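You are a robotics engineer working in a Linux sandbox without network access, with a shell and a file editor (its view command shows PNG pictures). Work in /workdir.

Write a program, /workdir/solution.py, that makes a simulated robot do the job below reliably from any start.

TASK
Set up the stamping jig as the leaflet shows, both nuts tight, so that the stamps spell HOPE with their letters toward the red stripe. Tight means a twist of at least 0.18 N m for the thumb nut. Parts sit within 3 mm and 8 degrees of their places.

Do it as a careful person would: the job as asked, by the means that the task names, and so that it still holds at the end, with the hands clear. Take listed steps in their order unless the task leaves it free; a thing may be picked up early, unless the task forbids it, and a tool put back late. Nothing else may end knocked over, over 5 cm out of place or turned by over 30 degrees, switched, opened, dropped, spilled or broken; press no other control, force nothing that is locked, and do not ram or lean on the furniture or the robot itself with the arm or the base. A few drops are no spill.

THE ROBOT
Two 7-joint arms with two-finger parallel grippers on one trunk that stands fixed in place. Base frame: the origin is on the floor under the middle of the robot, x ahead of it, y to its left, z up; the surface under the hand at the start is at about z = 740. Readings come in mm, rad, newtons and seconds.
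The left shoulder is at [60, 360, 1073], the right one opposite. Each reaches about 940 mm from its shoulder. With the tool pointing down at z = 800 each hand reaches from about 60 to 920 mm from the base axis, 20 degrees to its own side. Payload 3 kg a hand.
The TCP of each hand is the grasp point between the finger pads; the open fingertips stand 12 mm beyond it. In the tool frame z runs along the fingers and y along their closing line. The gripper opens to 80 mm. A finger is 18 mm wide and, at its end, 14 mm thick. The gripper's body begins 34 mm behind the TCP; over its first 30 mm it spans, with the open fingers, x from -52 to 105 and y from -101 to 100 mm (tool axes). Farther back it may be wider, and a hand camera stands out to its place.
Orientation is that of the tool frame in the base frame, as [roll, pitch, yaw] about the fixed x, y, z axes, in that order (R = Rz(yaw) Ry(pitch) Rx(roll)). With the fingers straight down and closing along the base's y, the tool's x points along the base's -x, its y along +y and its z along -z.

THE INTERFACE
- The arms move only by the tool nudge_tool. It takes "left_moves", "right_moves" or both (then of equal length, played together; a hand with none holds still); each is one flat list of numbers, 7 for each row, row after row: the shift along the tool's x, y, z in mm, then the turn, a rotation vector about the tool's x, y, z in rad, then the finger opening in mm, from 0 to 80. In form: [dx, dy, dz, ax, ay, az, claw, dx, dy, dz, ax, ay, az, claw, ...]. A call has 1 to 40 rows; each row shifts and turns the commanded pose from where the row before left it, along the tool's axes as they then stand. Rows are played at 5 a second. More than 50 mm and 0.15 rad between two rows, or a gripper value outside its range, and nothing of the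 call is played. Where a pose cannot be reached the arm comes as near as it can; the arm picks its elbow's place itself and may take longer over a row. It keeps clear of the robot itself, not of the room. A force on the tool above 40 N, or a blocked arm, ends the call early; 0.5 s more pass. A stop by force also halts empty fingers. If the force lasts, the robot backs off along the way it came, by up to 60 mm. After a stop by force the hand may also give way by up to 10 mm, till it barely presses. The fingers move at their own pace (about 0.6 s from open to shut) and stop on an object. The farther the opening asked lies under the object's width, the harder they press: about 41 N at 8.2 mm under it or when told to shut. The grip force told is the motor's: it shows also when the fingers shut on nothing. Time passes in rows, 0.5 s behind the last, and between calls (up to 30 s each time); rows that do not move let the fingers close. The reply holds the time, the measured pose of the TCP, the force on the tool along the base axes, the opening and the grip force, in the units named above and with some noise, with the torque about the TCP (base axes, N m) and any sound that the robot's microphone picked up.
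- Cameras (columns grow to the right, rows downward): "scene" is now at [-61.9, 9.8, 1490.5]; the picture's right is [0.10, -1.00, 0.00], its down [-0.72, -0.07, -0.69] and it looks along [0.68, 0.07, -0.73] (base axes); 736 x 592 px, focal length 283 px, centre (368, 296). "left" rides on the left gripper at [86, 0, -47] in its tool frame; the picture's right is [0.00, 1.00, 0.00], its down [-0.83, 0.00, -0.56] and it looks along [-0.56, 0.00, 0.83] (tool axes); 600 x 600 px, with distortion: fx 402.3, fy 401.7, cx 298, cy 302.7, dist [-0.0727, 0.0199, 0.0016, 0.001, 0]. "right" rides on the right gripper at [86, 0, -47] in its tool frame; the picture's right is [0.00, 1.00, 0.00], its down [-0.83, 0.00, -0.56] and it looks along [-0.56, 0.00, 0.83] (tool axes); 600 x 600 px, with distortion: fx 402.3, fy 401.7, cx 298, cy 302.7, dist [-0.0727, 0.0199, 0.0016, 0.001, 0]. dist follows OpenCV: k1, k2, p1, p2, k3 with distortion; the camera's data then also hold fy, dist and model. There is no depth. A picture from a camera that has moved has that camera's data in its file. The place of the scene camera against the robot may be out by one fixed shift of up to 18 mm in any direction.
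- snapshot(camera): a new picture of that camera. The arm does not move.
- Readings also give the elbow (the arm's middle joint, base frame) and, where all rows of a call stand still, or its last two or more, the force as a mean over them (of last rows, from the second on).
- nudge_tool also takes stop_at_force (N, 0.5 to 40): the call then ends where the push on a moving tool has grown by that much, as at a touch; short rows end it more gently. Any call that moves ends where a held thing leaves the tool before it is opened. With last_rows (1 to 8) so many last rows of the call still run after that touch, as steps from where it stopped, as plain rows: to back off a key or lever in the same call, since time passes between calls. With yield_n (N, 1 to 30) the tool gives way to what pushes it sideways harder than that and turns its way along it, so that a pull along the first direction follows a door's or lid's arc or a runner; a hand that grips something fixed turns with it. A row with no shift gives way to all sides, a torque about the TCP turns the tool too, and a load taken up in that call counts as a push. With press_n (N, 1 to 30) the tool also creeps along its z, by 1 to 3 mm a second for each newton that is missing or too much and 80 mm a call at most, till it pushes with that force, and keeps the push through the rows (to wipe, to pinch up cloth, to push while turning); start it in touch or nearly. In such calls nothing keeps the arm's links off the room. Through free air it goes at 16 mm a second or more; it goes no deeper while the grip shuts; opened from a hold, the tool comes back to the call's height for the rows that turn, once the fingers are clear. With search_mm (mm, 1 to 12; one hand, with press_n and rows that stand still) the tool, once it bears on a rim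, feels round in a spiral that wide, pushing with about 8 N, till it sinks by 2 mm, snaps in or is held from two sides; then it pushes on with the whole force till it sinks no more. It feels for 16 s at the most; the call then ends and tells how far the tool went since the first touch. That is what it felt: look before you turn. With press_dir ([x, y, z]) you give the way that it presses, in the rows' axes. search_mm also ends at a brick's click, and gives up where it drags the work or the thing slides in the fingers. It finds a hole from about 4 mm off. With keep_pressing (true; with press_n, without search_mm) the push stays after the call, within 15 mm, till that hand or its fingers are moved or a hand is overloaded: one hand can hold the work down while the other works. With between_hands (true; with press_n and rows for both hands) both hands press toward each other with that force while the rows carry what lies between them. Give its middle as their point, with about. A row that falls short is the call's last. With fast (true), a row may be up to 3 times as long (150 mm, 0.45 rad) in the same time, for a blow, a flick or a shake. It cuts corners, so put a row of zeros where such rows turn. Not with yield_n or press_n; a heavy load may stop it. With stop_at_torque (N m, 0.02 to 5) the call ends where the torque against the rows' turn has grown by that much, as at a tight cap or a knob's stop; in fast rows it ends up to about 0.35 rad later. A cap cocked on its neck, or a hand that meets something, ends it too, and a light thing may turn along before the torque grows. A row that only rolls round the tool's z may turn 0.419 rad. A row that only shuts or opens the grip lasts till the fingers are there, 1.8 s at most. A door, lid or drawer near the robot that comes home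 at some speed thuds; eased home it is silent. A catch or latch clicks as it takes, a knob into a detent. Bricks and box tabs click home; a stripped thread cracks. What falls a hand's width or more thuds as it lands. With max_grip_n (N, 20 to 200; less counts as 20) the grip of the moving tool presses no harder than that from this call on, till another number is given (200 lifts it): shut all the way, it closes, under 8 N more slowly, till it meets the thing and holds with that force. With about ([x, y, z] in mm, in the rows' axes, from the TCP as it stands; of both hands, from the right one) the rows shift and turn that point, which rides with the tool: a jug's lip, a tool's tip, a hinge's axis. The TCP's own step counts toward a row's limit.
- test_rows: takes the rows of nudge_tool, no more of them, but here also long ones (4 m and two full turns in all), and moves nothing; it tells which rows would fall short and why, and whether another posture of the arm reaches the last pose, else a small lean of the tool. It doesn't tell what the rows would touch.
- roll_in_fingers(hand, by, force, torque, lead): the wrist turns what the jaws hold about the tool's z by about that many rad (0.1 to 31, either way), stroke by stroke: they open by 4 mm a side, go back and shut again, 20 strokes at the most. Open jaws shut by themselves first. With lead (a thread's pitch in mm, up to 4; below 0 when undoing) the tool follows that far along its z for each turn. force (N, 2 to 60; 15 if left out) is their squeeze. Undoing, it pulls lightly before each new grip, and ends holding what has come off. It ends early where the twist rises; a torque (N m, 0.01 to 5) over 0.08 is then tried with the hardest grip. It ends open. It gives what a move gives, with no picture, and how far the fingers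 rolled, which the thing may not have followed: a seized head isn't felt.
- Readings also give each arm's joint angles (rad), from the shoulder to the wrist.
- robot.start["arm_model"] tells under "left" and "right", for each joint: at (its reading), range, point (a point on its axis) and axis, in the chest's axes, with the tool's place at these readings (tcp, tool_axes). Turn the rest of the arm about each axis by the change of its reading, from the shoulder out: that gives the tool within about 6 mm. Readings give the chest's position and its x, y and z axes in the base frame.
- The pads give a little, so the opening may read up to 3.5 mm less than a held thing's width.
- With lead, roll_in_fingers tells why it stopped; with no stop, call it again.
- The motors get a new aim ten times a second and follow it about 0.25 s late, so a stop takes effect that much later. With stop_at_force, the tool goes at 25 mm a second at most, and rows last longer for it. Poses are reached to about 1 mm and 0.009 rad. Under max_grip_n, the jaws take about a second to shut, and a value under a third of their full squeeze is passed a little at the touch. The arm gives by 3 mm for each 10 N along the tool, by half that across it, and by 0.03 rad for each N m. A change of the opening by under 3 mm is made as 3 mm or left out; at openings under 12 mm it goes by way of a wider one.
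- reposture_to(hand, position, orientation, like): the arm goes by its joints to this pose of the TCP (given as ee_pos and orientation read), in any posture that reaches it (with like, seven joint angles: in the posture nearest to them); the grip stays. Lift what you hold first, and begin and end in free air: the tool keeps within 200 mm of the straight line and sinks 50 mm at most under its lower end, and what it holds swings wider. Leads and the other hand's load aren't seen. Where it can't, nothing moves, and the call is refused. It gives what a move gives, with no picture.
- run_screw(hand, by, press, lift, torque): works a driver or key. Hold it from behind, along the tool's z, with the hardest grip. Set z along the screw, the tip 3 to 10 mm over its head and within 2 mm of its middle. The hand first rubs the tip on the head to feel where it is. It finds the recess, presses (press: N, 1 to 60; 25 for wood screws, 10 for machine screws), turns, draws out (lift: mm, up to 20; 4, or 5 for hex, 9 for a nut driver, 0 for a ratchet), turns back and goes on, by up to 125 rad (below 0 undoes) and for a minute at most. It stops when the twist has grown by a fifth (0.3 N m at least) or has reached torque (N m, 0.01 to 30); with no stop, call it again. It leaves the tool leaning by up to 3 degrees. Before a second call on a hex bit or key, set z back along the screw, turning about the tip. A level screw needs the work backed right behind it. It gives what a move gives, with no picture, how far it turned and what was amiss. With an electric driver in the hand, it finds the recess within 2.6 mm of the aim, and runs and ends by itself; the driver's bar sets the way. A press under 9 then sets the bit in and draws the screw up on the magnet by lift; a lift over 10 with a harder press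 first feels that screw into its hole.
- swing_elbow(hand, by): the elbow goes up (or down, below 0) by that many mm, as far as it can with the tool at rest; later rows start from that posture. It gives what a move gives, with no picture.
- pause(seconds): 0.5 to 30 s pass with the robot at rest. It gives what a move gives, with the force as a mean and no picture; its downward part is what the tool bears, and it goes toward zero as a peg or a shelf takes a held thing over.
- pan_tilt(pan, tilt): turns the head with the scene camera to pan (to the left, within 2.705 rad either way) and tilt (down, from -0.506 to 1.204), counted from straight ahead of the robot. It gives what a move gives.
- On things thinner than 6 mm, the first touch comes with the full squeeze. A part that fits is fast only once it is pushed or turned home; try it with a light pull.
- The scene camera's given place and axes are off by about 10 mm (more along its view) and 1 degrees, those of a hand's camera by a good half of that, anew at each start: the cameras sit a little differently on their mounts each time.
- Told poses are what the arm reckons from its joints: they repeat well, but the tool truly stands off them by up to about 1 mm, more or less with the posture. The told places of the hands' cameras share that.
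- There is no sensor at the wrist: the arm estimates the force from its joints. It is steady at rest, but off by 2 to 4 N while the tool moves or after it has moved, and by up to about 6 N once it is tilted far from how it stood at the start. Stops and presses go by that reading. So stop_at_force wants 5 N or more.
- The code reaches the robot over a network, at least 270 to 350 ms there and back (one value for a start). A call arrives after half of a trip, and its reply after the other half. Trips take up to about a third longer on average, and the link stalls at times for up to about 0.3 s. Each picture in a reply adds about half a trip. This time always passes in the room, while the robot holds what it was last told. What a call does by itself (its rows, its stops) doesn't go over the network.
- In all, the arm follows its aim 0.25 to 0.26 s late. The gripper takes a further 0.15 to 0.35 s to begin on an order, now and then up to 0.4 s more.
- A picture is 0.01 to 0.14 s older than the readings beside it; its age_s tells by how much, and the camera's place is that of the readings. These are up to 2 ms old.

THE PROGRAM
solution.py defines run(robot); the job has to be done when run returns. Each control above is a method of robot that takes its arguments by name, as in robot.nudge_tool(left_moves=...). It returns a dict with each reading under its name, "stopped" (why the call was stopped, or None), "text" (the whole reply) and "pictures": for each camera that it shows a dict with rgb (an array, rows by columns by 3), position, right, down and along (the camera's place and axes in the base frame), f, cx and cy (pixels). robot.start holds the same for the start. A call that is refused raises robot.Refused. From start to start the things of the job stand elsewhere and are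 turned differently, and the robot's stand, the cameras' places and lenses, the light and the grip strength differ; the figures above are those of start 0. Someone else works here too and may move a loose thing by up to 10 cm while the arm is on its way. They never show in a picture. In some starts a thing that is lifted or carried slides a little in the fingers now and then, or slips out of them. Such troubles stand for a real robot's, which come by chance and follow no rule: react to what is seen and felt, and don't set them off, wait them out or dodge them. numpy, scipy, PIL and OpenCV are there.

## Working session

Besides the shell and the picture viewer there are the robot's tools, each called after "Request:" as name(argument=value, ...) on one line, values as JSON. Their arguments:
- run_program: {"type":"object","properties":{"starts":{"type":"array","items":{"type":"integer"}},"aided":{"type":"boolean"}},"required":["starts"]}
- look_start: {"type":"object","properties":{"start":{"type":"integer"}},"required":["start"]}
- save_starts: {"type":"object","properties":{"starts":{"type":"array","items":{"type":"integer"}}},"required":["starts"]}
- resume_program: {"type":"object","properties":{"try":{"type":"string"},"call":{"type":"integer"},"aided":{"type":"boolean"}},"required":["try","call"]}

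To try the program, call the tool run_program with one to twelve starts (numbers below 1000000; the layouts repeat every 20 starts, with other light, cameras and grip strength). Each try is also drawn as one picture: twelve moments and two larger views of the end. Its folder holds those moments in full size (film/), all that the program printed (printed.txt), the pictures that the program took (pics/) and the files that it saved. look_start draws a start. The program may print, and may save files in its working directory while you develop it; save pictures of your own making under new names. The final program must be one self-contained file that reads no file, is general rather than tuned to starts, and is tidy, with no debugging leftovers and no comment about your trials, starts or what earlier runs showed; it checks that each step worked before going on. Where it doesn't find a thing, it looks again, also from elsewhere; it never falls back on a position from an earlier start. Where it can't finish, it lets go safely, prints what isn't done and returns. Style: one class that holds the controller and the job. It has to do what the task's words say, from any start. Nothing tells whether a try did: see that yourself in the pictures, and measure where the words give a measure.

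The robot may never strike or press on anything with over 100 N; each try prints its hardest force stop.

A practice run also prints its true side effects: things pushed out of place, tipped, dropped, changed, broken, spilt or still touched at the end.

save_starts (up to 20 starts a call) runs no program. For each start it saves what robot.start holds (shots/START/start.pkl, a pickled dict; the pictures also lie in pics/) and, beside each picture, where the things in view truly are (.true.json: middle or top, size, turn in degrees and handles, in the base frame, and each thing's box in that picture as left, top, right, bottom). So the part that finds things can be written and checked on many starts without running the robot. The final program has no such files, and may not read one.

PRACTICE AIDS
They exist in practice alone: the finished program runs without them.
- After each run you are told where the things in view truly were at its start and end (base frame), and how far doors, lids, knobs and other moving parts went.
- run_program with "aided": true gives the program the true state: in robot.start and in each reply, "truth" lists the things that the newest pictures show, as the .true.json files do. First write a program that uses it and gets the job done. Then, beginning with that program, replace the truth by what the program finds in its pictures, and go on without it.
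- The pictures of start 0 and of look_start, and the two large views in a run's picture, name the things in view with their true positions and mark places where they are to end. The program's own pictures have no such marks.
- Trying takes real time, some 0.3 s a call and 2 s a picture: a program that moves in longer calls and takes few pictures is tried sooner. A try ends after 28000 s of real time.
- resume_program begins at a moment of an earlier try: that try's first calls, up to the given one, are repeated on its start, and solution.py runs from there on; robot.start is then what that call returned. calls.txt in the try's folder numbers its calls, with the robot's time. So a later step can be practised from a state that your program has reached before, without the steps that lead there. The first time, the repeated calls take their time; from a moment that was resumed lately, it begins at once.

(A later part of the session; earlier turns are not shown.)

```bash
cd /workdir && sed -n 1,400p src/p3_job.py
```

```text
# ---------------------------------------------------------------- the robot and the job

WORD = "HOPE"
TABLE_HEIGHT = 740.0
SNUG, TIGHT = 0.3, 0.45  # N m; well over the twist that counts as tight, as the wrist's reading is rough
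HOVER = 45.0
STILL = [0.0] * 6
RIGHT_FIRST, LEFT_FIRST = ("right", "left"), ("left", "right")
PROBES = [(0, 0), (0, 0), (1, 0), (-1, 0), (0, 1), (0, -1), (2, 0), (-2, 0), (0, 2), (0, -2)]
MOST_STEPS, MOST_SETBACKS = 45, 12


class StampingJob:
    """A step that does not work out raises RuntimeError; the job then looks again and takes it up anew."""

    def __init__(self, robot):
        start = robot.start
        self.robot, self.tool = robot, {}
        self.take(start)
        self.shoulder = {hand: np.add(start["chest position"], start["arm_model"][hand]["point"][0]) for hand in SIDE}
        self.mount = {hand: inverse(self.tool[hand]) @ read_picture(start["pictures"][hand]).eye for hand in SIDE}
        self.opening = dict.fromkeys(SIDE, 80.0)
        self.camera_offset, self.colours, self.parts = {}, {}, []
        self.board = self.jig = self.leaflet = self.held = self.taken_at = None
        self.prepared = self.inspected = False

    # ------------------------------------------------------------ what is known

    def base_of(self, part):
        return self.jig if part.seated else self.board

    def pose_of(self, part):
        return self.tool[part.hand] @ part.grip if part is self.held else self.base_of(part) @ part.pose

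    def placed(self, seat):
        return (self.jig if on_jig(seat) else self.board) @ seat

    def solid_of(self, part):
        return solid(self.pose_of(part), KINDS[part.kind].box)

    def seated(self, kind):
        return [part for part in self.parts if part.kind == kind and part.seated]

    def loose(self, kind):
        return sorted((part for part in self.parts if part.kind == kind and not part.seated), key=lambda part: -part.found)

    def forget(self, *parts):
        """What is forgotten will be looked for."""
        self.parts = [other for other in self.parts if all(other is not part for part in parts)]

    def lose(self, part, why):
        self.forget(part)
        if part is self.held:
            self.held = None
        raise RuntimeError(f"the {part.kind} {why}")

    def obstacles(self, without=None):
        if self.board is None:
            return [solid(shift(650, 0, TABLE_HEIGHT - TABLE_Z), FLOORS[0])]
        feet = [self.board @ shift(160, y, TABLE_Z) for y in (-200, 200)] if self.leaflet is None else [self.leaflet]
        return ([solid(self.board, box) for box in FLOORS + BOARD_FITTINGS] + [solid(self.jig, box) for box in JIG_BODY]
                + [solid(foot @ LEAFLET_SLOPE, LEAFLET) for foot in feet]
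                + [self.solid_of(part) for part in self.parts if part is not without and part is not self.held])

    # ------------------------------------------------------------ moving

    def take(self, reading):
        self.reading = reading
        for hand in SIDE:
            axes = Rotation.from_euler("xyz", reading[hand + "_orientation"])
            self.tool[hand] = shift(*reading[hand + "_ee_pos"]) @ turn(*axes.as_rotvec())
        return reading

    def play(self, hand, rows, **options):
        """Plays rows; tells whether they ran to their end."""
        for first in range(0, len(rows), 40):
            moves = [float(value) for row in rows[first:first + 40] for value in (*row, self.opening[hand])]
            reply = self.take(self.robot.nudge_tool(**{hand + "_moves": moves}, **options))
            if self.held and reply[self.held.hand + "_width"] < 5:
                self.lose(self.held, "slipped out of the fingers")
            if reply["stopped"] or "out of reach" in reply["text"]:
                return False
        return True

    def azimuth(self, hand, tool):
        out = apply(tool, (0, 0, -WRIST)) - self.shoulder[hand]
        return np.arctan2(out[1], out[0])

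    def wrist_angle(self, hand, tool):
        """About what the last joint reads at a pose, counted from the middle of its range."""
        return wrap(SIDE[hand] * (heading(tool) - self.azimuth(hand, tool)) + WRIST_MIDDLE)

    def spare_reach(self, hand, tool):
        out = (apply(tool, (0, 0, -WRIST)) - self.shoulder[hand]) @ tool[:3, :3]
        return min(FOREARM_REACH - np.hypot(out[2], np.hypot(out[0], out[1]) - WRIST_OFFSET),
                   60 * (2.7 - abs(self.wrist_angle(hand, tool))))

    @staticmethod
    def clearance(tool, opening, obstacles, load=()):
        """The least gap round the fingers and a load; a gap round the hand's body counts for less."""
        body = least_gap(tool, HAND, obstacles)
        return min(least_gap(tool, [*fingers(opening), *load], obstacles), max(body - 5, body / 3.5))

    def track(self, hand, goals, step=45.0):
        """Poses a row apart from the tool through goals, turning the way that the wrist allows."""
        poses = [self.tool[hand]]
        yaw = self.azimuth(hand, poses[0]) + SIDE[hand] * self.reading[hand + "_joint angles"][6]
        yaw += wrap(heading(poses[0]) - yaw)
        for goal in goals:
            start = poses[-1]
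            end_yaw = self.azimuth(hand, goal) + SIDE[hand] * (self.wrist_angle(hand, goal) - WRIST_MIDDLE)
            upright = turn(z=-yaw) @ shift(*-place(start)) @ start
            tipping = twist(inverse(upright) @ turn(z=-end_yaw) @ goal)
            way = place(goal) - place(start)
            count = int(1 + max(length(way) / step, (length(tipping) + abs(end_yaw - yaw)) / 0.148))
            poses += [shift(*place(start) + share * way) @ turn(z=yaw + share * (end_yaw - yaw)) @ upright
                      @ turn(*share * tipping) for share in np.linspace(0, 1, count + 1)[1:]] + [goal]
            yaw = end_yaw
        return poses

    def follow(self, hand, poses, **options):
        steps = [inverse(one) @ other for one, other in zip(poses, poses[1:])]
        return self.play(hand, [[*place(step), *twist(step)] for step in steps], **options)

    def rise(self, hand, by, step=20.0, **options):
        """Moves straight up, or down."""
        heights = np.linspace(0, by, int(abs(by) / step) + 2)
        return self.follow(hand, [shift(z=z) @ self.tool[hand] for z in heights], **options)

    def lower_to(self, hand, z, step=2.0):
        """Feels its way down to a height; tells how far above it the tool was stopped."""
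        for _ in range(4):
            before = self.tool[hand][2, 3]
            if self.rise(hand, z - before, step, stop_at_force=6) or before - self.tool[hand][2, 3] < 1.5:
                break
            if self.tool[hand][2, 3] - z < 3.5:
                break
        return self.tool[hand][2, 3] - z

    def settle(self, hand, goal, within, keys=((0, 0, 0),)):
        """Brings key points, given in the tool's frame, sideways to where a goal puts them."""
        self.follow(hand, self.track(hand, [goal], 15.0))
        for _ in range(8):
            miss = apply(goal, keys) - apply(self.tool[hand], keys)
            error = inverse(self.tool[hand]) @ goal
            if length(miss[:, :2], axis=1).max() < within and length(twist(error)) < 0.012:
                break
            self.play(hand, [[*0.7 * np.clip(place(error), -20, 20), *0.7 * np.clip(twist(error), -0.1, 0.1)], STILL])

    def grip(self, hand, opening):
        self.opening[hand] = opening
        self.play(hand, [STILL] * 3)
        return self.reading[hand + "_width"]

    def cross(self, hand, goal, opening=None):
        """Goes to a pose over everything that is in the way."""
        ends, obstacles = (self.tool[hand], goal), self.obstacles()
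        load = [solid(self.held.grip, KINDS[self.held.kind].box)] if self.held and self.held.hand == hand else []

        def gap(pose):
            return self.clearance(pose, self.reading[hand + "_width"], obstacles, load)

        def wanted(pose):
            return min(15, *[least + length(place(pose) - place(end)) / 5 for end, least in zip(ends, at_ends)])

        at_ends, routes = [gap(end) - 1 for end in ends], []
        for up, back in sorted(product((0, 20, 40, 70, 100, 140), (0, 40, 90)), key=sum):
            over = [shift(-back, 0, max(ends[0][2, 3], goal[2, 3]) + up - end[2, 3]) @ end for end in ends]
            stops = [stop for stop, end in zip(over, ends) if length(place(stop) - place(end)) > 3] + [goal]
            poses = self.track(hand, stops, 15.0)
            if min(self.spare_reach(hand, pose) for pose in poses) > min(3, self.spare_reach(hand, ends[0]) - 1):
                gaps = np.array([gap(pose) for pose in poses])
                if gaps.min() > min(0, *at_ends):
                    routes.append((min(gaps - [wanted(pose) for pose in poses]), stops))
                    if routes[-1][0] >= 0:
                        break
        if not routes:
            raise RuntimeError(f"no free way for the {hand} hand")
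        if not self.follow(hand, self.track(hand, max(routes, key=lambda route: route[0])[1])):
            raise RuntimeError(f"the {hand} hand was stopped on its way")
        if opening is not None and opening != self.opening[hand]:
            self.grip(hand, opening)

    def park(self, hand):
        parked = shift(*self.shoulder[hand] + (360, 40 * SIDE[hand], -40)) @ hand_axes(0)
        if length(place(self.tool[hand]) - place(parked)) > 30:
            self.cross(hand, parked, 80.0)

    def travel(self, hand, goal, opening=None):
        self.park("left" if hand == "right" else "right")
        self.cross(hand, goal, opening)

    # ------------------------------------------------------------ looking

    def look(self, hand):
        view = read_picture(self.robot.snapshot(camera=hand)["pictures"][hand])
        view.tool = self.tool[hand] = view.eye @ inverse(self.mount[hand])
        view.eye = view.eye @ self.camera_offset.get(hand, np.eye(4))
        return covered(view, fingers(self.reading[hand + "_width"], view.tool), 6 if hand in self.camera_offset else 25)

    def look_at(self, hand, target, yaw, tilt, distance):
        """Looks at a point of the board's frame, from as near to the pose asked as reach and obstacles allow."""
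        axes, obstacles = turn(z=heading(self.board)) @ hand_axes(yaw, tilt), self.obstacles()
        target = shift(*apply(self.board, target))
        tool = target @ shift(*-apply(axes @ self.mount[hand], (0, 0, distance))) @ axes
        for _ in range(80):
            wrist = self.wrist_angle(hand, tool)
            if abs(wrist) > 2.4:
                tool = target @ turn(z=-0.1 * SIDE[hand] * np.sign(wrist)) @ inverse(target) @ tool
            elif self.spare_reach(hand, tool) < 15:
                inward = (self.shoulder[hand] - place(tool)) * (1, 1, 0)
                tool = shift(*5 * inward / length(inward)) @ tool
            elif self.clearance(tool, 80, obstacles) < 20:
                tool = shift(-2, 0, 5) @ tool
            else:
                self.travel(hand, tool, 80.0)
                return self.look(hand)
        raise RuntimeError(f"no place to look from with the {hand} hand")

    def screened(self, view, subject=None):
        """A copy of a view in which the parts hide what lies behind them: the board, or else a given part."""
        def beyond(points):
            local, outline = apply(inverse(self.pose_of(subject)), points), edges_of(subject)[:, 0]
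            return np.hstack([local < outline.min(0) + 1, local > outline.max(0) - 1]).all(0)

        def behind(part):
            return (beyond(apply(self.pose_of(part), corners(KINDS[part.kind].box))) & ~beyond([place(view.eye)])).any()

        return covered(view, [self.solid_of(part) for part in self.parts
                              if subject is None or part is not subject and not behind(part)], 4)

    def masked(self, views, kinds):
        """Copies of views without the leaflet, which has pictures of all the things, and without some kinds of parts."""
        sheet = [] if self.leaflet is None else [solid(self.leaflet @ LEAFLET_SLOPE, [*LEAFLET[:2], (-1, 0)])]
        return [covered(view, sheet + [self.solid_of(part) for part in self.parts if part.kind in kinds], 3) for view in views]

    def find_board(self):
        """Finds the board roughly, with the head's camera or else from above with the hands'."""
        def views():
            yield read_picture(self.robot.start["pictures"]["scene"])
            for pan in (0.0, 0.4, -0.4):
                for hand in SIDE:
                    self.park(hand)
                self.take(self.robot.pan_tilt(pan=pan, tilt=0.8))
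                yield read_picture(self.robot.snapshot(camera="scene")["pictures"]["scene"])
            for hand in SIDE:
                self.travel(hand, shift(520, 120 * SIDE[hand], TABLE_HEIGHT + 320) @ hand_axes(0, 0.15), 80.0)
                yield self.look(hand)

        for view in views():
            self.board = self.jig = guess_painted(view, BOARD_PAINT, shift(650, 0, TABLE_HEIGHT - TABLE_Z), (280, 380, 0.7), 7000)
            if self.board is not None:
                nearer = self.look_at("right", (-20, 0, 15), 0, 0, 260)
                self.board = self.jig = guess_painted(nearer, BOARD_PAINT, self.board, (120, 120, 0.3), 2000)
            if self.board is not None:
                return
        raise RuntimeError("the jig is not in sight")

    def calibrate(self, hand):
        """Learns how a hand's camera sits on its mount, from several views of the bare jig."""
        views = [self.look_at(hand, (-20, 0, 15), SIDE[hand] * yaw, tilt, distance) for yaw, tilt, distance in [
            (0, 0, 260), (0.8, -0.2, 180), (0, 0.3, 160), (-0.8, -0.35, 190), (-2.2, -0.1, 190), (-1.57, 0.25, 170)]]
        board = guess_painted(views[0], BOARD_PAINT, self.board, (120, 120, 0.3), 2000)
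        offset, board, found = hand_eye(views, self.board if board is None else board)
        self.board = self.jig = board if found > 0.3 else None
        if found < 0.6:
            raise RuntimeError(f"the {hand} camera's pictures of the jig do not agree")
        self.camera_offset[hand] = offset

    def follow_jig(self, view):
        """Measures the jig anew, since it stands loose on the board."""
        top = (self.seated("guide") or self.seated("plate") or [None])[0]
        marks = np.vstack([STRIPE, ANVIL if top is None else carried(top.pose, edges_of(top))])
        view = self.screened(view, top)
        jig, found = refine(marks, [view], self.jig, (2, 2, 1e-3, 1e-5, 1e-5, 0.02), (10, 6, 4, 3, 2, 2))
        if found < 0.5:
            jig = guess_painted(view, JIG_PAINT, self.jig, (110, 110, 0.3), 2000)
            if jig is not None:
                jig, found = refine(marks, [view], jig, (4, 4, 1e-3, 1e-5, 1e-5, 0.03), (14, 10, 6, 4, 3, 2, 2))
        if found < 0.5:
            raise RuntimeError("the jig is not seen well enough")
        self.jig = jig

    def survey(self, hand, wide=False):
        """Pictures of a hand's half of the board and of the table round it."""
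        side = SIDE[hand]
        looks = [((50, 180, 0), -QUARTER, 0.3, 280), ((20, 190, 0), 0, 0.15, 300)]
        if wide:
            looks += [((-90, 100, 0), 0, 0.3, 280), ((0, 320, 0), 0, 0.2, 300), ((110, 120, 0), -2.2, 0.2, 240),
                      ((100, 200, 0), -0.7, 0.1, 220), ((70, 0, 0), -QUARTER, 0.3, 240), ((20, -120, 0), -0.6, 0.1, 280)]
        views = [self.look_at(hand, (30, 0, 0), 0, 0.15, 300)]
        self.follow_jig(views[0])
        return views + [self.look_at(hand, (x, side * y, z), side * yaw, tilt, distance)
                        for (x, y, z), yaw, tilt, distance in looks]

    def look_round(self, point):
        """Close pictures, from three sides, of a point of the board's frame."""
        hand = "right" if point[1] < 100 else "left"
        return [self.look_at(hand, point, SIDE[hand] * yaw, 0.3, 190) for yaw in (0.7, -0.4, -1.5)]

    def note(self, kind, views, guesses, spread, reaches=(6, 4, 3, 2, 2)):
        """Notes a loose part where the best of some guesses fits; tells whether one did."""
        pose, found = max((refine(KINDS[kind].edges, views, guess, spread, reaches) for guess in guesses), key=lambda fitted: fitted[1])
        pose = inverse(self.board) @ pose
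        if found > 0.65 and -12 < pose[2, 3] < 90:
            self.parts.append(new_part(kind, levelled(kind, pose), found))
            return True

    def known(self, view, point, kinds):
        """Whether the line of sight to a point meets the top of a known part of some kinds."""
        return any(depth_outside(KINDS[part.kind].box, apply(inverse(pose), at_height(view, point, pose[2, 3]))) < 3
                   for part in self.parts if part.kind in kinds for pose in [self.pose_of(part)])

    def find_bars(self, views, holes):
        """Finds the plate and the guide by their pairs of round holes."""
        kinds = [kind for kind in ("guide", "plate") if not self.seated(kind)]
        for view, spots in zip(views, holes):
            for (one, _), (other, _) in combinations(spots, 2):
                if 105 < length(one - other) < 170 and not self.known(view, one, kinds) and not self.known(view, other, kinds):
                    near = showing(views, (one + other) / 2)
                    for kind in kinds:
                        pose = guess_bar(kind, view, near, one, other)
                        if pose is not None and self.note(kind, near, [pose], (3, 3, 3, 0.05, 0.1, 0.05)):
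                            break
        if kinds and not self.loose(kinds[-1]):
            self.note(kinds[-1], showing(views, place(self.jig)), [self.jig @ SEATS[kinds[-1]]], (2, 2, 1, 0.01, 0.01, 0.02))
        self.forget(*self.loose("plate")[1:], *self.loose("guide")[1:])

    def find_nuts(self, views, holes):
        """Finds the nuts by their holes, or by their colour if they stand on their rim."""
        kinds, fitting = ["nut"] + ["plate", "guide"] * (not self.seated("guide")), ((2, 2, 3, 0.2, 0.2, 1e-3), (3, 2, 2))
        for (view, spots), height in product(zip(views, holes), (14, 50)):
            for hole, colour in spots:
                hole = at_height(view, hole, self.board[2, 3] + height)
                if (warmth(colour) > 0.3 and colour[1] > 0.55 * colour[0] and not self.known(view, hole, kinds)
                        and (height < 20 or length(hole - place(self.jig)) < 120)):
                    self.note("nut", showing(views, hole), guess_nuts(view, showing(views, hole), hole), *fitting)
        for _ in range(self.lacking("nut")):
            rest = self.masked(views, kinds)
            any(self.note("nut", showing(rest, spot), guess_toppled_nuts(showing(rest, spot), spot), *fitting)
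                for spot in coloured_spots(rest, self.board, BRASS)[:3])
        self.forget(*self.loose("nut")[len(STUDS) - len(self.seated("nut")):])

    def find_loose(self, views):
        """Finds the plate, the guide and the nuts that are not yet on the jig."""
        self.forget(*self.loose("plate"), *self.loose("guide"), *self.loose("nut"))
        views = [covered(view, [solid(self.board, RACK_HOLES)], 3) for view in self.masked(views, ["stamp"])]
        holes = [dark_holes(view, self.board @ shift(z=14)) for view in views]
        self.find_bars(views, holes)
        self.find_nuts(views, holes)

    def search(self, views):
        """Finds the loose parts; a nut that does not lie flat on the board is looked at from nearer."""
        self.find_loose(views)
        odd = [place(nut.pose) for nut in self.loose("nut") if nut.pose[2, 2] < 0.999 or abs(nut.pose[2, 3] - 14) > 2]
        if odd:
            self.find_loose([view for point in odd for view in self.look_round(point)] + views)

    def lacking(self, kind):
        return (len(STUDS) if kind == "nut" else 1) - len(self.seated(kind) + self.loose(kind))

    def need(self, kind):
        """The loose parts of a kind; looks for those that are not known."""
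        for wide in (False, True):
            if self.lacking(kind):
                self.search([view for hand in SIDE for view in self.survey(hand, wide)])
        if not self.loose(kind):
            raise RuntimeError(f"no {kind} is in sight")
        return self.loose(kind)

    def read_stamps(self):
        """Finds the stamps in the rack, reads their letters and notes their colours."""
        self.parts = stamps = [new_part("stamp", seat) for seat in RACK_SEATS]
        for yaw, distance in [(0, 170), (0.3, 150), (-0.3, 190)]:
            view = self.look_at("right", (65, np.mean(RACK_SLOTS), 55), yaw, -0.25, distance)
            letters = all(self.measure(stamp, view) for stamp in stamps) and read_letters(view, map(self.pose_of, stamps), WORD)
            if letters:
                for stamp, letter in zip(stamps, letters):
                    stamp.letter, self.colours[letter] = letter, head_colour(view, self.pose_of(stamp))
                return
        raise RuntimeError("the stamps in the rack cannot be read")

    def find_label(self, stamp):
        """Looks round an upright stamp and makes the face with the label its front; tells whether it is there."""
        head = apply(inverse(self.board) @ self.pose_of(stamp), (0, 0, -14))
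        views = [self.look_at("right", head, yaw, -0.15, 170) for yaw in (-0.7, 0.7)]
        there = all([self.measure(stamp, view) for view in views])
        stamp.pose = stamp.pose @ label_turn([self.screened(view, stamp) for view in views], self.pose_of(stamp), self.colours[stamp.letter])
        return there

    def find_stamp(self, letter):
        """Finds a stamp that has left its place, by the colour of its head."""
        colour = self.colours[letter]
        for hands, wide in [(["right"], False), (RIGHT_FIRST, True)]:
            views = self.masked([view for hand in hands for view in self.survey(hand, wide)], ["stamp", "nut"])
            for spot in coloured_spots(views, self.board, colour)[:3]:
                away, seat = min(((length(apply(self.placed(seat), (0, 0, -14)) - spot), seat)
                                  for seat in RACK_SEATS + SOCKET_SEATS), key=lambda pair: pair[0])
```

```bash
cd /workdir && sed -n 400,800p src/p3_job.py
```

```text
                                  for seat in RACK_SEATS + SOCKET_SEATS), key=lambda pair: pair[0])
                stamp = new_part("stamp", inverse(self.board) @ self.placed(seat), letter=letter)
                self.parts.append(stamp)
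                if away < 15 and self.find_label(stamp):
                    if seat is SOCKET_SEATS[WORD.index(letter)] and abs(heading(stamp.pose)) < 0.5:
                        stamp.pose, stamp.seated = seat, True
                    return
                self.forget(stamp)
                near = self.masked(self.look_round(apply(inverse(self.board), spot)), ["stamp", "nut"])
                pose, found = refine(STAMP, near, guess_stamp(near, spot, colour), (2, 2, 2, 0.04, 0.04, 0.15))
                if found > 0.5:
                    return self.parts.append(new_part("stamp", inverse(self.board) @ pose, found, letter))
        raise RuntimeError(f"the stamp {letter} is not in sight")

    def measure(self, part, view):
        """Measures a part anew near where it was; tells whether it may be taken to be there."""
        middle, view = shift(*place(self.pose_of(part))), self.screened(view, part)
        edges = carried(inverse(middle) @ self.pose_of(part), edges_of(part))
        if in_view(view, apply(middle, edges[:, 0])).mean() < 0.3:
            return True
        level = lean(part.pose) < 0.01
        reach, spin = (2, 0.02) if part.kind == "stamp" and level else (6, 1e-3 if part.kind == "nut" else 0.06)
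        start, _ = climb(lambda trials: edge_merit(edges, [view], [nudged(middle, (x, y, 0, 0, 0, a)) for x, y, a in trials], 2.5),
                         (reach, reach, spin), 150, 4)
        tip = 0.01 if level else 0.03
        moved, part.found = refine(edges, [view], nudged(middle, (*start[:2], 0, 0, 0, start[2])),
                                   (2, 2, 0.3, tip, tip, spin), (4, 3, 2, 2))
        if part.found > KINDS[part.kind].sure:
            part.pose = levelled(part.kind, inverse(self.base_of(part)) @ moved @ inverse(middle) @ self.pose_of(part))
        return part.found > KINDS[part.kind].sure

    def confirm(self, part, view):
        """Checks that a part is in the seat that it was given."""
        seat = part.pose
        if not self.measure(part, view) or length(place(part.pose) - place(seat)) > 3:
            self.lose(part, "has not stayed in its seat")
        part.pose = seat

    def check_grip(self, view):
        """Measures how the held part sits in the fingers; it may have slid along them or turned between them."""
        part = self.held
        edges = CLOSE_EDGES.get(part.kind, KINDS[part.kind].edges)
        view = SimpleNamespace(**{**vars(view), "open": view.frame}) if part.kind == "nut" else self.screened(view, part)

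        def slid(x, z, pitch, roll):
            return shift(x, 0, z + PAD) @ turn(roll, pitch) @ shift(z=-PAD) @ part.grip

        def fitted(start, spread, reaches, doubt):
            values, found = fit(edges, [view], lambda values: [inverse(view.eye) @ nudged(view.tool, values) @ start],
                                np.array(spread), reaches)
            grip = nudged(np.eye(4), values) @ start
            return found - doubt * (1 + length(place(grip) - place(part.grip)) / 15), found, grip

        choices = [fitted(part.grip, (1.5, 0.4, 0.02, 0.003, 0.001, 0.003), (6, 4, 3, 2), 0)]
        searches = [(reach, pitch, 0.01) for pitch in (0.001, 0.3) for reach in (5, 15)] + [(4, 0.3, 0.55)] * (part.kind == "nut")
        for reach, pitch, roll in searches:
            if max(choice[0] for choice in choices) < 0.75:
                slide, _ = climb(lambda trials: edge_merit(edges, [view], [view.tool @ slid(*trial) for trial in trials], 3),
                                 (reach, reach, pitch, roll), 1200)
                choices.append(fitted(slid(*slide), (3, 0.6, 3, roll / 4, pitch / 6, 0.003), (10, 6, 4, 3, 2), 0.09 + pitch / 4))
        _, part.found, part.grip = max(choices, key=lambda choice: choice[0])
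        if part.found < 0.3:
            raise RuntimeError(f"the {part.kind} is not seen well in the fingers")

    # ------------------------------------------------------------ handling

    def plan_grasp(self, part, hand, way, seat):
        """The best grasp of one way, as the tool's pose in the part's frame; its merit is above 0 if it can be done.

        With a seat, the grasp must also serve for setting the part there.
        """
        obstacles, width = self.obstacles(part), 2 * KINDS[part.kind].box[0][1]
        ends = [self.pose_of(part)] + ([] if seat is None else [self.placed(seat)])
        ranges = dict({name: way[name] for name in GRASP_COSTS if name in way}, play=(6, 14, 14))

        def plan(trial):
            chosen = {name: np.interp(share, (-1, 0, 1), span) for share, (name, span) in zip(trial, ranges.items())}
            cost = sum(GRASP_COSTS[name] * abs(value - ranges[name][1]) for name, value in chosen.items())
            yaw, tilt, roll, spin, along, height, aside, play = (chosen.get(name, 0.0) for name in GRASP_COSTS)
            axes = hand_axes(way.get("facing", -SIDE[hand]) * QUARTER + yaw, tilt, roll) @ turn(z=spin)
            grasp = shift(0, along, height) @ axes @ shift(aside, 0, -PAD)
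            spare = min(self.spare_reach(hand, shift(z=z) @ end @ grasp) for end in ends for z in (0, HOVER))
            gap = self.clearance(ends[0] @ grasp, width + play, obstacles) if spare > 0 else spare - 20
            if gap > 0:
                gap = min(gap, *[self.clearance(shift(z=z) @ ends[0] @ grasp, width + play, obstacles) for z in (20, HOVER)],
                          *[self.clearance(end @ grasp, width + 10, obstacles) for end in ends[1:]])
            margin = min(gap - 0.5, (spare - 5) / 5, 1.5)
            return SimpleNamespace(hand=hand, seat=seat, grasp=grasp, opening=width + play,
                                   merit=5 * margin + (4 - min(cost, 8) / 2) * (margin > 0))

        best = plan(np.zeros(len(ranges)))
        if best.merit < 11:
            trials, rounds = (1500, 8) if "yaw" in way else (400, 5) if "spin" in way else (120, 3)
            best = plan(climb(lambda tried: np.array([plan(t).merit for t in tried]), np.ones(len(ranges)), trials, rounds)[0])
        return best

    def choose_grasp(self, part, hands, ways, seats=(None,)):
        """The first grasp that can be done with ease, else the best that can be done at all, else None."""
        plans = []
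        for hand, way, seat in product(hands, ways, seats):
            plans.append(self.plan_grasp(part, hand, way, seat))
            if plans[-1].merit > 9:
                break
        return max((plan for plan in plans if plan.merit > 0), key=lambda plan: plan.merit, default=None)

    def pick(self, part, plan):
        """Looks at a part from over it, takes it and lifts it."""
        hand, before = plan.hand, self.pose_of(part)
        self.travel(hand, shift(z=HOVER) @ before @ plan.grasp, plan.opening)
        if not self.measure(part, self.look(hand)):
            self.lose(part, "is not where it was")
        pose, obstacles = self.pose_of(part), self.obstacles(part)
        tool = pose @ plan.grasp
        if length(place(pose) - place(before)) > 3 and self.clearance(tool, plan.opening, obstacles) < 0.3:
            raise RuntimeError(f"the {part.kind} has shifted")
        self.settle(hand, shift(z=20) @ tool, 0.7)
        # A plate that lies flat can only be pinched with the fingertips on its support.
        deeper = 6 * (part.kind == "plate" and least_gap(shift(z=-3) @ tool, fingers(plan.opening), obstacles) < 0)
        if self.lower_to(hand, tool[2, 3] - deeper, 2.0 if deeper else 4.0) > 3 + deeper:
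            self.rise(hand, HOVER)
            self.lose(part, "lies otherwise than it seemed")
        if abs(self.grip(hand, 0.0) + 0.5 - 2 * KINDS[part.kind].box[0][1]) > 3.5:
            self.grip(hand, plan.opening)
            self.rise(hand, HOVER)
            self.lose(part, "was missed by the fingers")
        self.held, self.taken_at = part, self.tool[hand]
        part.hand, part.grip = hand, squared(part.kind, inverse(self.taken_at) @ pose)
        if not self.rise(hand, 25, 5.0, stop_at_force=15):
            self.release()
            self.lose(part, "does not come free")
        self.rise(hand, HOVER - 25)
        self.check_grip(self.look(hand))

    def insert(self, seat, proof=lambda: True):
        """Carries the held part over a seat and lowers it home, still holding it."""
        part, hand, kind = self.held, self.held.hand, KINDS[self.held.kind]

        def goal(z, probe=(0, 0)):
            tool = self.placed(seat) @ inverse(part.grip)
            return shift(*apply(turn(z=heading(tool)), (*np.multiply(probe, kind.probe), z))) @ tool

        self.travel(hand, goal(kind.way_in + 12))
        for probe in PROBES:
            view = self.look(hand)
            self.check_grip(view)
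            if on_jig(seat):
                self.follow_jig(view)
            self.settle(hand, goal(kind.way_in + 4, probe), 0.3, apply(part.grip, kind.keys))
            self.lower_to(hand, goal(-2.5)[2, 3])
            if part.kind != "stamp":
                self.check_grip(self.look(hand))
            high = (apply(self.pose_of(part), kind.keys) - apply(self.placed(seat), kind.keys))[:, 2]
            if abs(high).max() < kind.slack and proof():
                return
            self.rise(hand, goal(kind.way_in + 10)[2, 3] - self.tool[hand][2, 3], 4.0)
            self.settle(hand, goal(kind.way_in + 10), 2.0)
        raise RuntimeError(f"the {part.kind} does not go in")

    def release(self, seat=None):
        part = self.held
        part.pose = inverse(self.board) @ self.pose_of(part) if seat is None else seat
        self.held, part.seated = None, seat is not None and on_jig(seat)
        self.grip(part.hand, self.reading[part.hand + "_width"] + 10)
        self.rise(part.hand, HOVER)

    def put_back(self):
        """Sets the held part down where it was taken from, or failing that straight down."""
        part = self.held
        if self.attempt(lambda: self.travel(part.hand, shift(z=30) @ self.taken_at)):
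            self.settle(part.hand, shift(z=25) @ self.taken_at, 0.5)
        if self.held:
            self.lower_to(part.hand, self.board[2, 3] + TABLE_Z)
            self.release()
            self.forget(part)

    def move(self, part, hands, ways, seats):
        """Takes a part and sets it in one of some seats; tells whether there was a grasp that allows it."""
        plan = self.choose_grasp(part, hands, ways, seats)
        if plan:
            self.pick(part, plan)
            self.insert(plan.seat)
            self.release(plan.seat)
        return plan is not None

    def move_aside(self, part, ways, suits):
        """Takes a part that lies awkwardly and lays it, as level as may be, on a free spot that suits the next step.

        Tells whether there was a grasp for that.
        """
        plan = self.choose_grasp(part, RIGHT_FIRST, ways)
        if plan is None:
            return False
        self.pick(part, plan)
        hand, box, obstacles = plan.hand, KINDS[part.kind].box, self.obstacles()
        outline = apply(part.grip, edges_of(part)[:, 0] if part.kind == "nut" else corners(box))
        up = apply(turn(y=np.pi), part.grip[:3, 1 if part.kind == "stamp" else 2])
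        axis, swing = np.cross(up, (0, 0, 1)), np.arctan2(length(up[:2]), up[2])

        def laying(x, y, yaw, angle):
            axes = turn(z=yaw) @ turn(*angle * axis / (length(axis) + 1e-9)) @ turn(y=np.pi)
            points = apply(axes, outline)
            return self.board @ shift(x, y) @ shift(*-points.mean(0)[:2], -points[:, 2].min()) @ axes

        def effort(choice):
            return (length(place(laying(*choice)) - place(self.tool[hand])) / 100 - 60 * choice[3]
                    + abs(wrap(choice[2] - heading(self.tool[hand]))))

        spots = product((-50, -20, 15), (-230, -190, -150, -120, 115, 190), np.arange(-3, 3.3, 0.4))
        angles = {min(swing, angle) for angle in np.arange(0.1, 0.9, 0.04)}
        for *spot, angle in sorted([(*spot, angle) for spot in spots for angle in angles], key=effort):
            tool, rest = laying(*spot, angle), laying(*spot, swing) @ part.grip
            if (self.spare_reach(hand, tool) > 12 and self.clearance(shift(z=1.5) @ tool, 2 * box[0][1] + 12, obstacles) > 1
                    and least_gap(rest, [solid(np.eye(4), box)], obstacles[len(FLOORS):]) > 17
                    and suits(new_part(part.kind, levelled(part.kind, inverse(self.board) @ rest)))):
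                self.travel(hand, shift(z=25) @ tool)
                self.lower_to(hand, tool[2, 3] - 15)
                self.release()
                self.forget(part)
                return True
        raise RuntimeError(f"no free spot for the {part.kind}")

    # ------------------------------------------------------------ the job

    def prepare(self):
        if self.board is None:
            self.find_board()
        views = []
        for hand in RIGHT_FIRST:
            if hand not in self.camera_offset:
                self.calibrate(hand)
            if not self.colours:
                self.read_stamps()
            views += self.survey(hand)
        self.leaflet = guess_leaflet([self.screened(view) for view in views], self.board)
        self.search(views)
        self.prepared = True

    def work_on(self, parts, *steps):
        """Takes the first step that can be done with one of some parts."""
        if not any(step(part) for step in steps for part in parts):
            self.forget(*parts)
            raise RuntimeError(f"the {parts[0].kind} cannot be reached")

    def mount(self, part, hands, seats):
        """Sets a plate, guide or stamp in its seat and checks it there; tells whether there was a grasp for that."""
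        if not self.move(part, hands, from_above(part.kind), seats):
            return False
        view = self.look(part.hand)
        self.attempt(lambda: self.follow_jig(view))
        self.confirm(part, view)
        return True

    def mount_bar(self, kind):
        ways, seats = from_above(kind), [SEATS[kind], SEATS[kind] @ turn(z=np.pi)]
        self.work_on(self.need(kind), lambda bar: self.mount(bar, LEFT_FIRST, seats),
                     lambda bar: self.move_aside(bar, ways, lambda laid: self.choose_grasp(laid, LEFT_FIRST, ways, seats)))

    def plan_nut(self, nut):
        """A grasp with which a nut can be screwed onto a free stud, or None."""
        taken = [other.pose[1, 3] for other in self.seated("nut")]
        for hand in RIGHT_FIRST:
            seats = [shift(0, y, NUT_START_Z) for y in sorted(STUDS, key=lambda y: -SIDE[hand] * y) if y not in taken]
            if nut.pose[2, 2] > 0.999 and self.spare_reach(hand, self.jig @ seats[0] @ hand_axes(0)) > 12:
                plan = self.choose_grasp(nut, [hand], [NUT_UPRIGHT])
                if plan:
                    plan.seat = seats[0]
                    return plan

    def mount_nut(self):
        self.work_on(self.need("nut"), self.start_nut,
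                     lambda nut: self.move_aside(nut, [NUT_ANYHOW] if nut.pose[2, 2] > 0.5 else NUT_TOPPLED, self.plan_nut))

    def start_nut(self, nut):
        """Sets a nut on a stud and turns it until the thread holds it; tells whether there was a grasp for that."""
        def thread_holds():
            self.play(plan.hand, [[0, 0, 0, 0, 0, 0.2]] * 12, press_n=4, about=[float(nut.grip[0, 3]), 0.0, 0.0])
            before = self.tool[plan.hand][2, 3]
            return not self.rise(plan.hand, 6, 1.0, stop_at_force=6) and self.tool[plan.hand][2, 3] - before < 2.5

        plan = self.plan_nut(nut)
        if plan:
            self.pick(nut, plan)
            self.insert(plan.seat @ turn(z=-SIDE[plan.hand] * QUARTER - heading(inverse(nut.grip))), thread_holds)
            self.release(plan.seat)
        return plan is not None

    def tighten(self, nut):
        """Runs a started nut down its stud and tightens it."""
        hand, y, rolled = nut.hand, nut.pose[1, 3], 0.0

        def around(z):
            return self.jig @ shift(z=z) @ nut.pose @ hand_axes(-SIDE[hand] * QUARTER)

        def roll(by, torque):
            self.grip(hand, 44.0)
            self.follow_jig(self.look(hand))
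            self.settle(hand, around(1.5), 0.6)
            reply = self.take(self.robot.roll_in_fingers(hand=hand, by=by, force=60, torque=torque, lead=PITCH))
            nut.pose = shift(0, y, max(NUT_HOME_Z, nut.pose[2, 3] - PITCH * reply["fingers rolled"] / (2 * np.pi)))
            return reply

        self.travel(hand, around(HOVER), 44.0)
        for _ in range(6):
            reply = roll(31, SNUG)
            rolled += reply["fingers rolled"]
            # A weak grip slips on the tight nut before the wrist feels the twist.
            if reply["stopped"] and nut.pose[2, 3] < NUT_HOME_Z + 1.5 or rolled > 55:
                break
        roll(4, TIGHT)
        self.grip(hand, 44.0)
        self.rise(hand, HOVER)
        self.settle(hand, around(HOVER), 3.0)
        view = self.look(hand)
        self.follow_jig(view)
        pose, found = refine(edges_of(nut), [self.screened(view, nut)], self.pose_of(nut), (0.3, 0.3, 4, 1e-3, 1e-3, 1e-3),
                             (12, 8, 5, 3, 2, 2))
        if found > KINDS["nut"].sure:
            nut.pose = shift(0, y, (inverse(self.jig) @ pose)[2, 3])
        elif not reply["stopped"]:
            self.lose(nut, "is not on its stud")
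        if nut.pose[2, 3] > NUT_HOME_Z + 2.5:
            raise RuntimeError("the nut is not yet down on the guide")
        nut.pose, nut.tight = shift(0, y, NUT_HOME_Z), True

    def mount_stamp(self):
        """Brings a stamp a step nearer to its socket."""
        known = [part.letter for part in self.parts]
        for letter in WORD:
            if letter not in known:
                return self.find_stamp(letter)
        stamps = sorted(self.loose("stamp"), key=lambda stamp: (lean(stamp.pose) < 0.5, WORD.index(stamp.letter)))
        self.work_on(stamps, lambda stamp: self.set_stamp(stamp) if lean(stamp.pose) < 0.5 else self.stand_stamp_up(stamp))

    def free_slots(self, stamp):
        others = [place(other.pose) for other in self.loose("stamp") if other is not stamp]
        return [seat for seat in RACK_SEATS[::-1] if all(length(place(seat) - other) > 15 for other in others)]

    def set_stamp(self, stamp):
        """Sets an upright stamp in its socket, or else turns it in the rack; tells whether either could be done."""
        turned = [seat @ turn(z=side * QUARTER) for side in (1, -1) for seat in self.free_slots(stamp)]
        return (self.mount(stamp, RIGHT_FIRST, [SOCKET_SEATS[WORD.index(stamp.letter)]])
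                or abs(heading(stamp.pose)) > 2.3 and self.move(stamp, ["right"], from_above("stamp"), turned))

    def stand_stamp_up(self, stamp):
        """Stands a fallen stamp in the rack, or else lays it where that is easier; tells whether either could be done."""
        seats = [seat @ turn(z=QUARTER) for seat in self.free_slots(stamp)]
        if not self.move(stamp, ["right"], [STAMP_ASLANT], seats):
            return self.move_aside(stamp, STAMP_LYING, lambda laid: self.choose_grasp(laid, ["right"], [STAMP_ASLANT], seats[:1]))
        if not self.find_label(stamp):
            self.lose(stamp, "has not stayed in the rack")
        return True

    def inspect(self):
        """Checks from the side of the red stripe that the stamps stand in their sockets and spell the word."""
        view = self.look_at("right", apply(inverse(self.board) @ self.jig, (0, 0, 80)), 0, -0.2, 190)
        self.follow_jig(view)
        for stamp in self.seated("stamp"):
            self.confirm(stamp, view)
        if read_letters(view, [self.jig @ seat for seat in SOCKET_SEATS], WORD) != WORD:
            self.forget(*self.seated("stamp"))
            raise RuntimeError("the stamps do not spell the word")
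        self.inspected = True

    def left_to_do(self):
        """What is not done yet, in the leaflet's order, each with its next step."""
        slack = [nut for nut in self.seated("nut") if not nut.tight]
        tasks = [(not self.prepared, "find the things", self.prepare),
                 (not self.seated("plate"), "lay the plate over the studs", lambda: self.mount_bar("plate")),
                 (not self.seated("guide"), "set the guide on the plate", lambda: self.mount_bar("guide")),
                 (slack, "tighten a nut", lambda: self.tighten(slack[0])),
                 (len(self.seated("nut")) < len(STUDS), "screw on a nut", self.mount_nut),
                 (len(self.seated("stamp")) < len(WORD), "set the stamps", self.mount_stamp),
                 (not self.inspected, "check the word", self.inspect)]
        return [(name, step) for due, name, step in tasks if due]

    def attempt(self, step):
        """Does a step; tells whether it worked."""
        try:
            step()
        except (RuntimeError, ValueError, self.robot.Refused) as why:
            print(why)
            return False
        return True

    def run(self):
        setbacks = 0
        for _ in range(MOST_STEPS):
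            if not self.left_to_do() or setbacks >= MOST_SETBACKS:
                break
            setbacks += not self.attempt(self.left_to_do()[0][1])
            if self.held:
                self.attempt(self.put_back)
        for hand in SIDE:
            self.attempt(lambda: self.park(hand))
        names = [name for name, _ in self.left_to_do()]
        print("Not done: " + ", ".join(names) if names else f"The jig is set up and spells {WORD}.")
```

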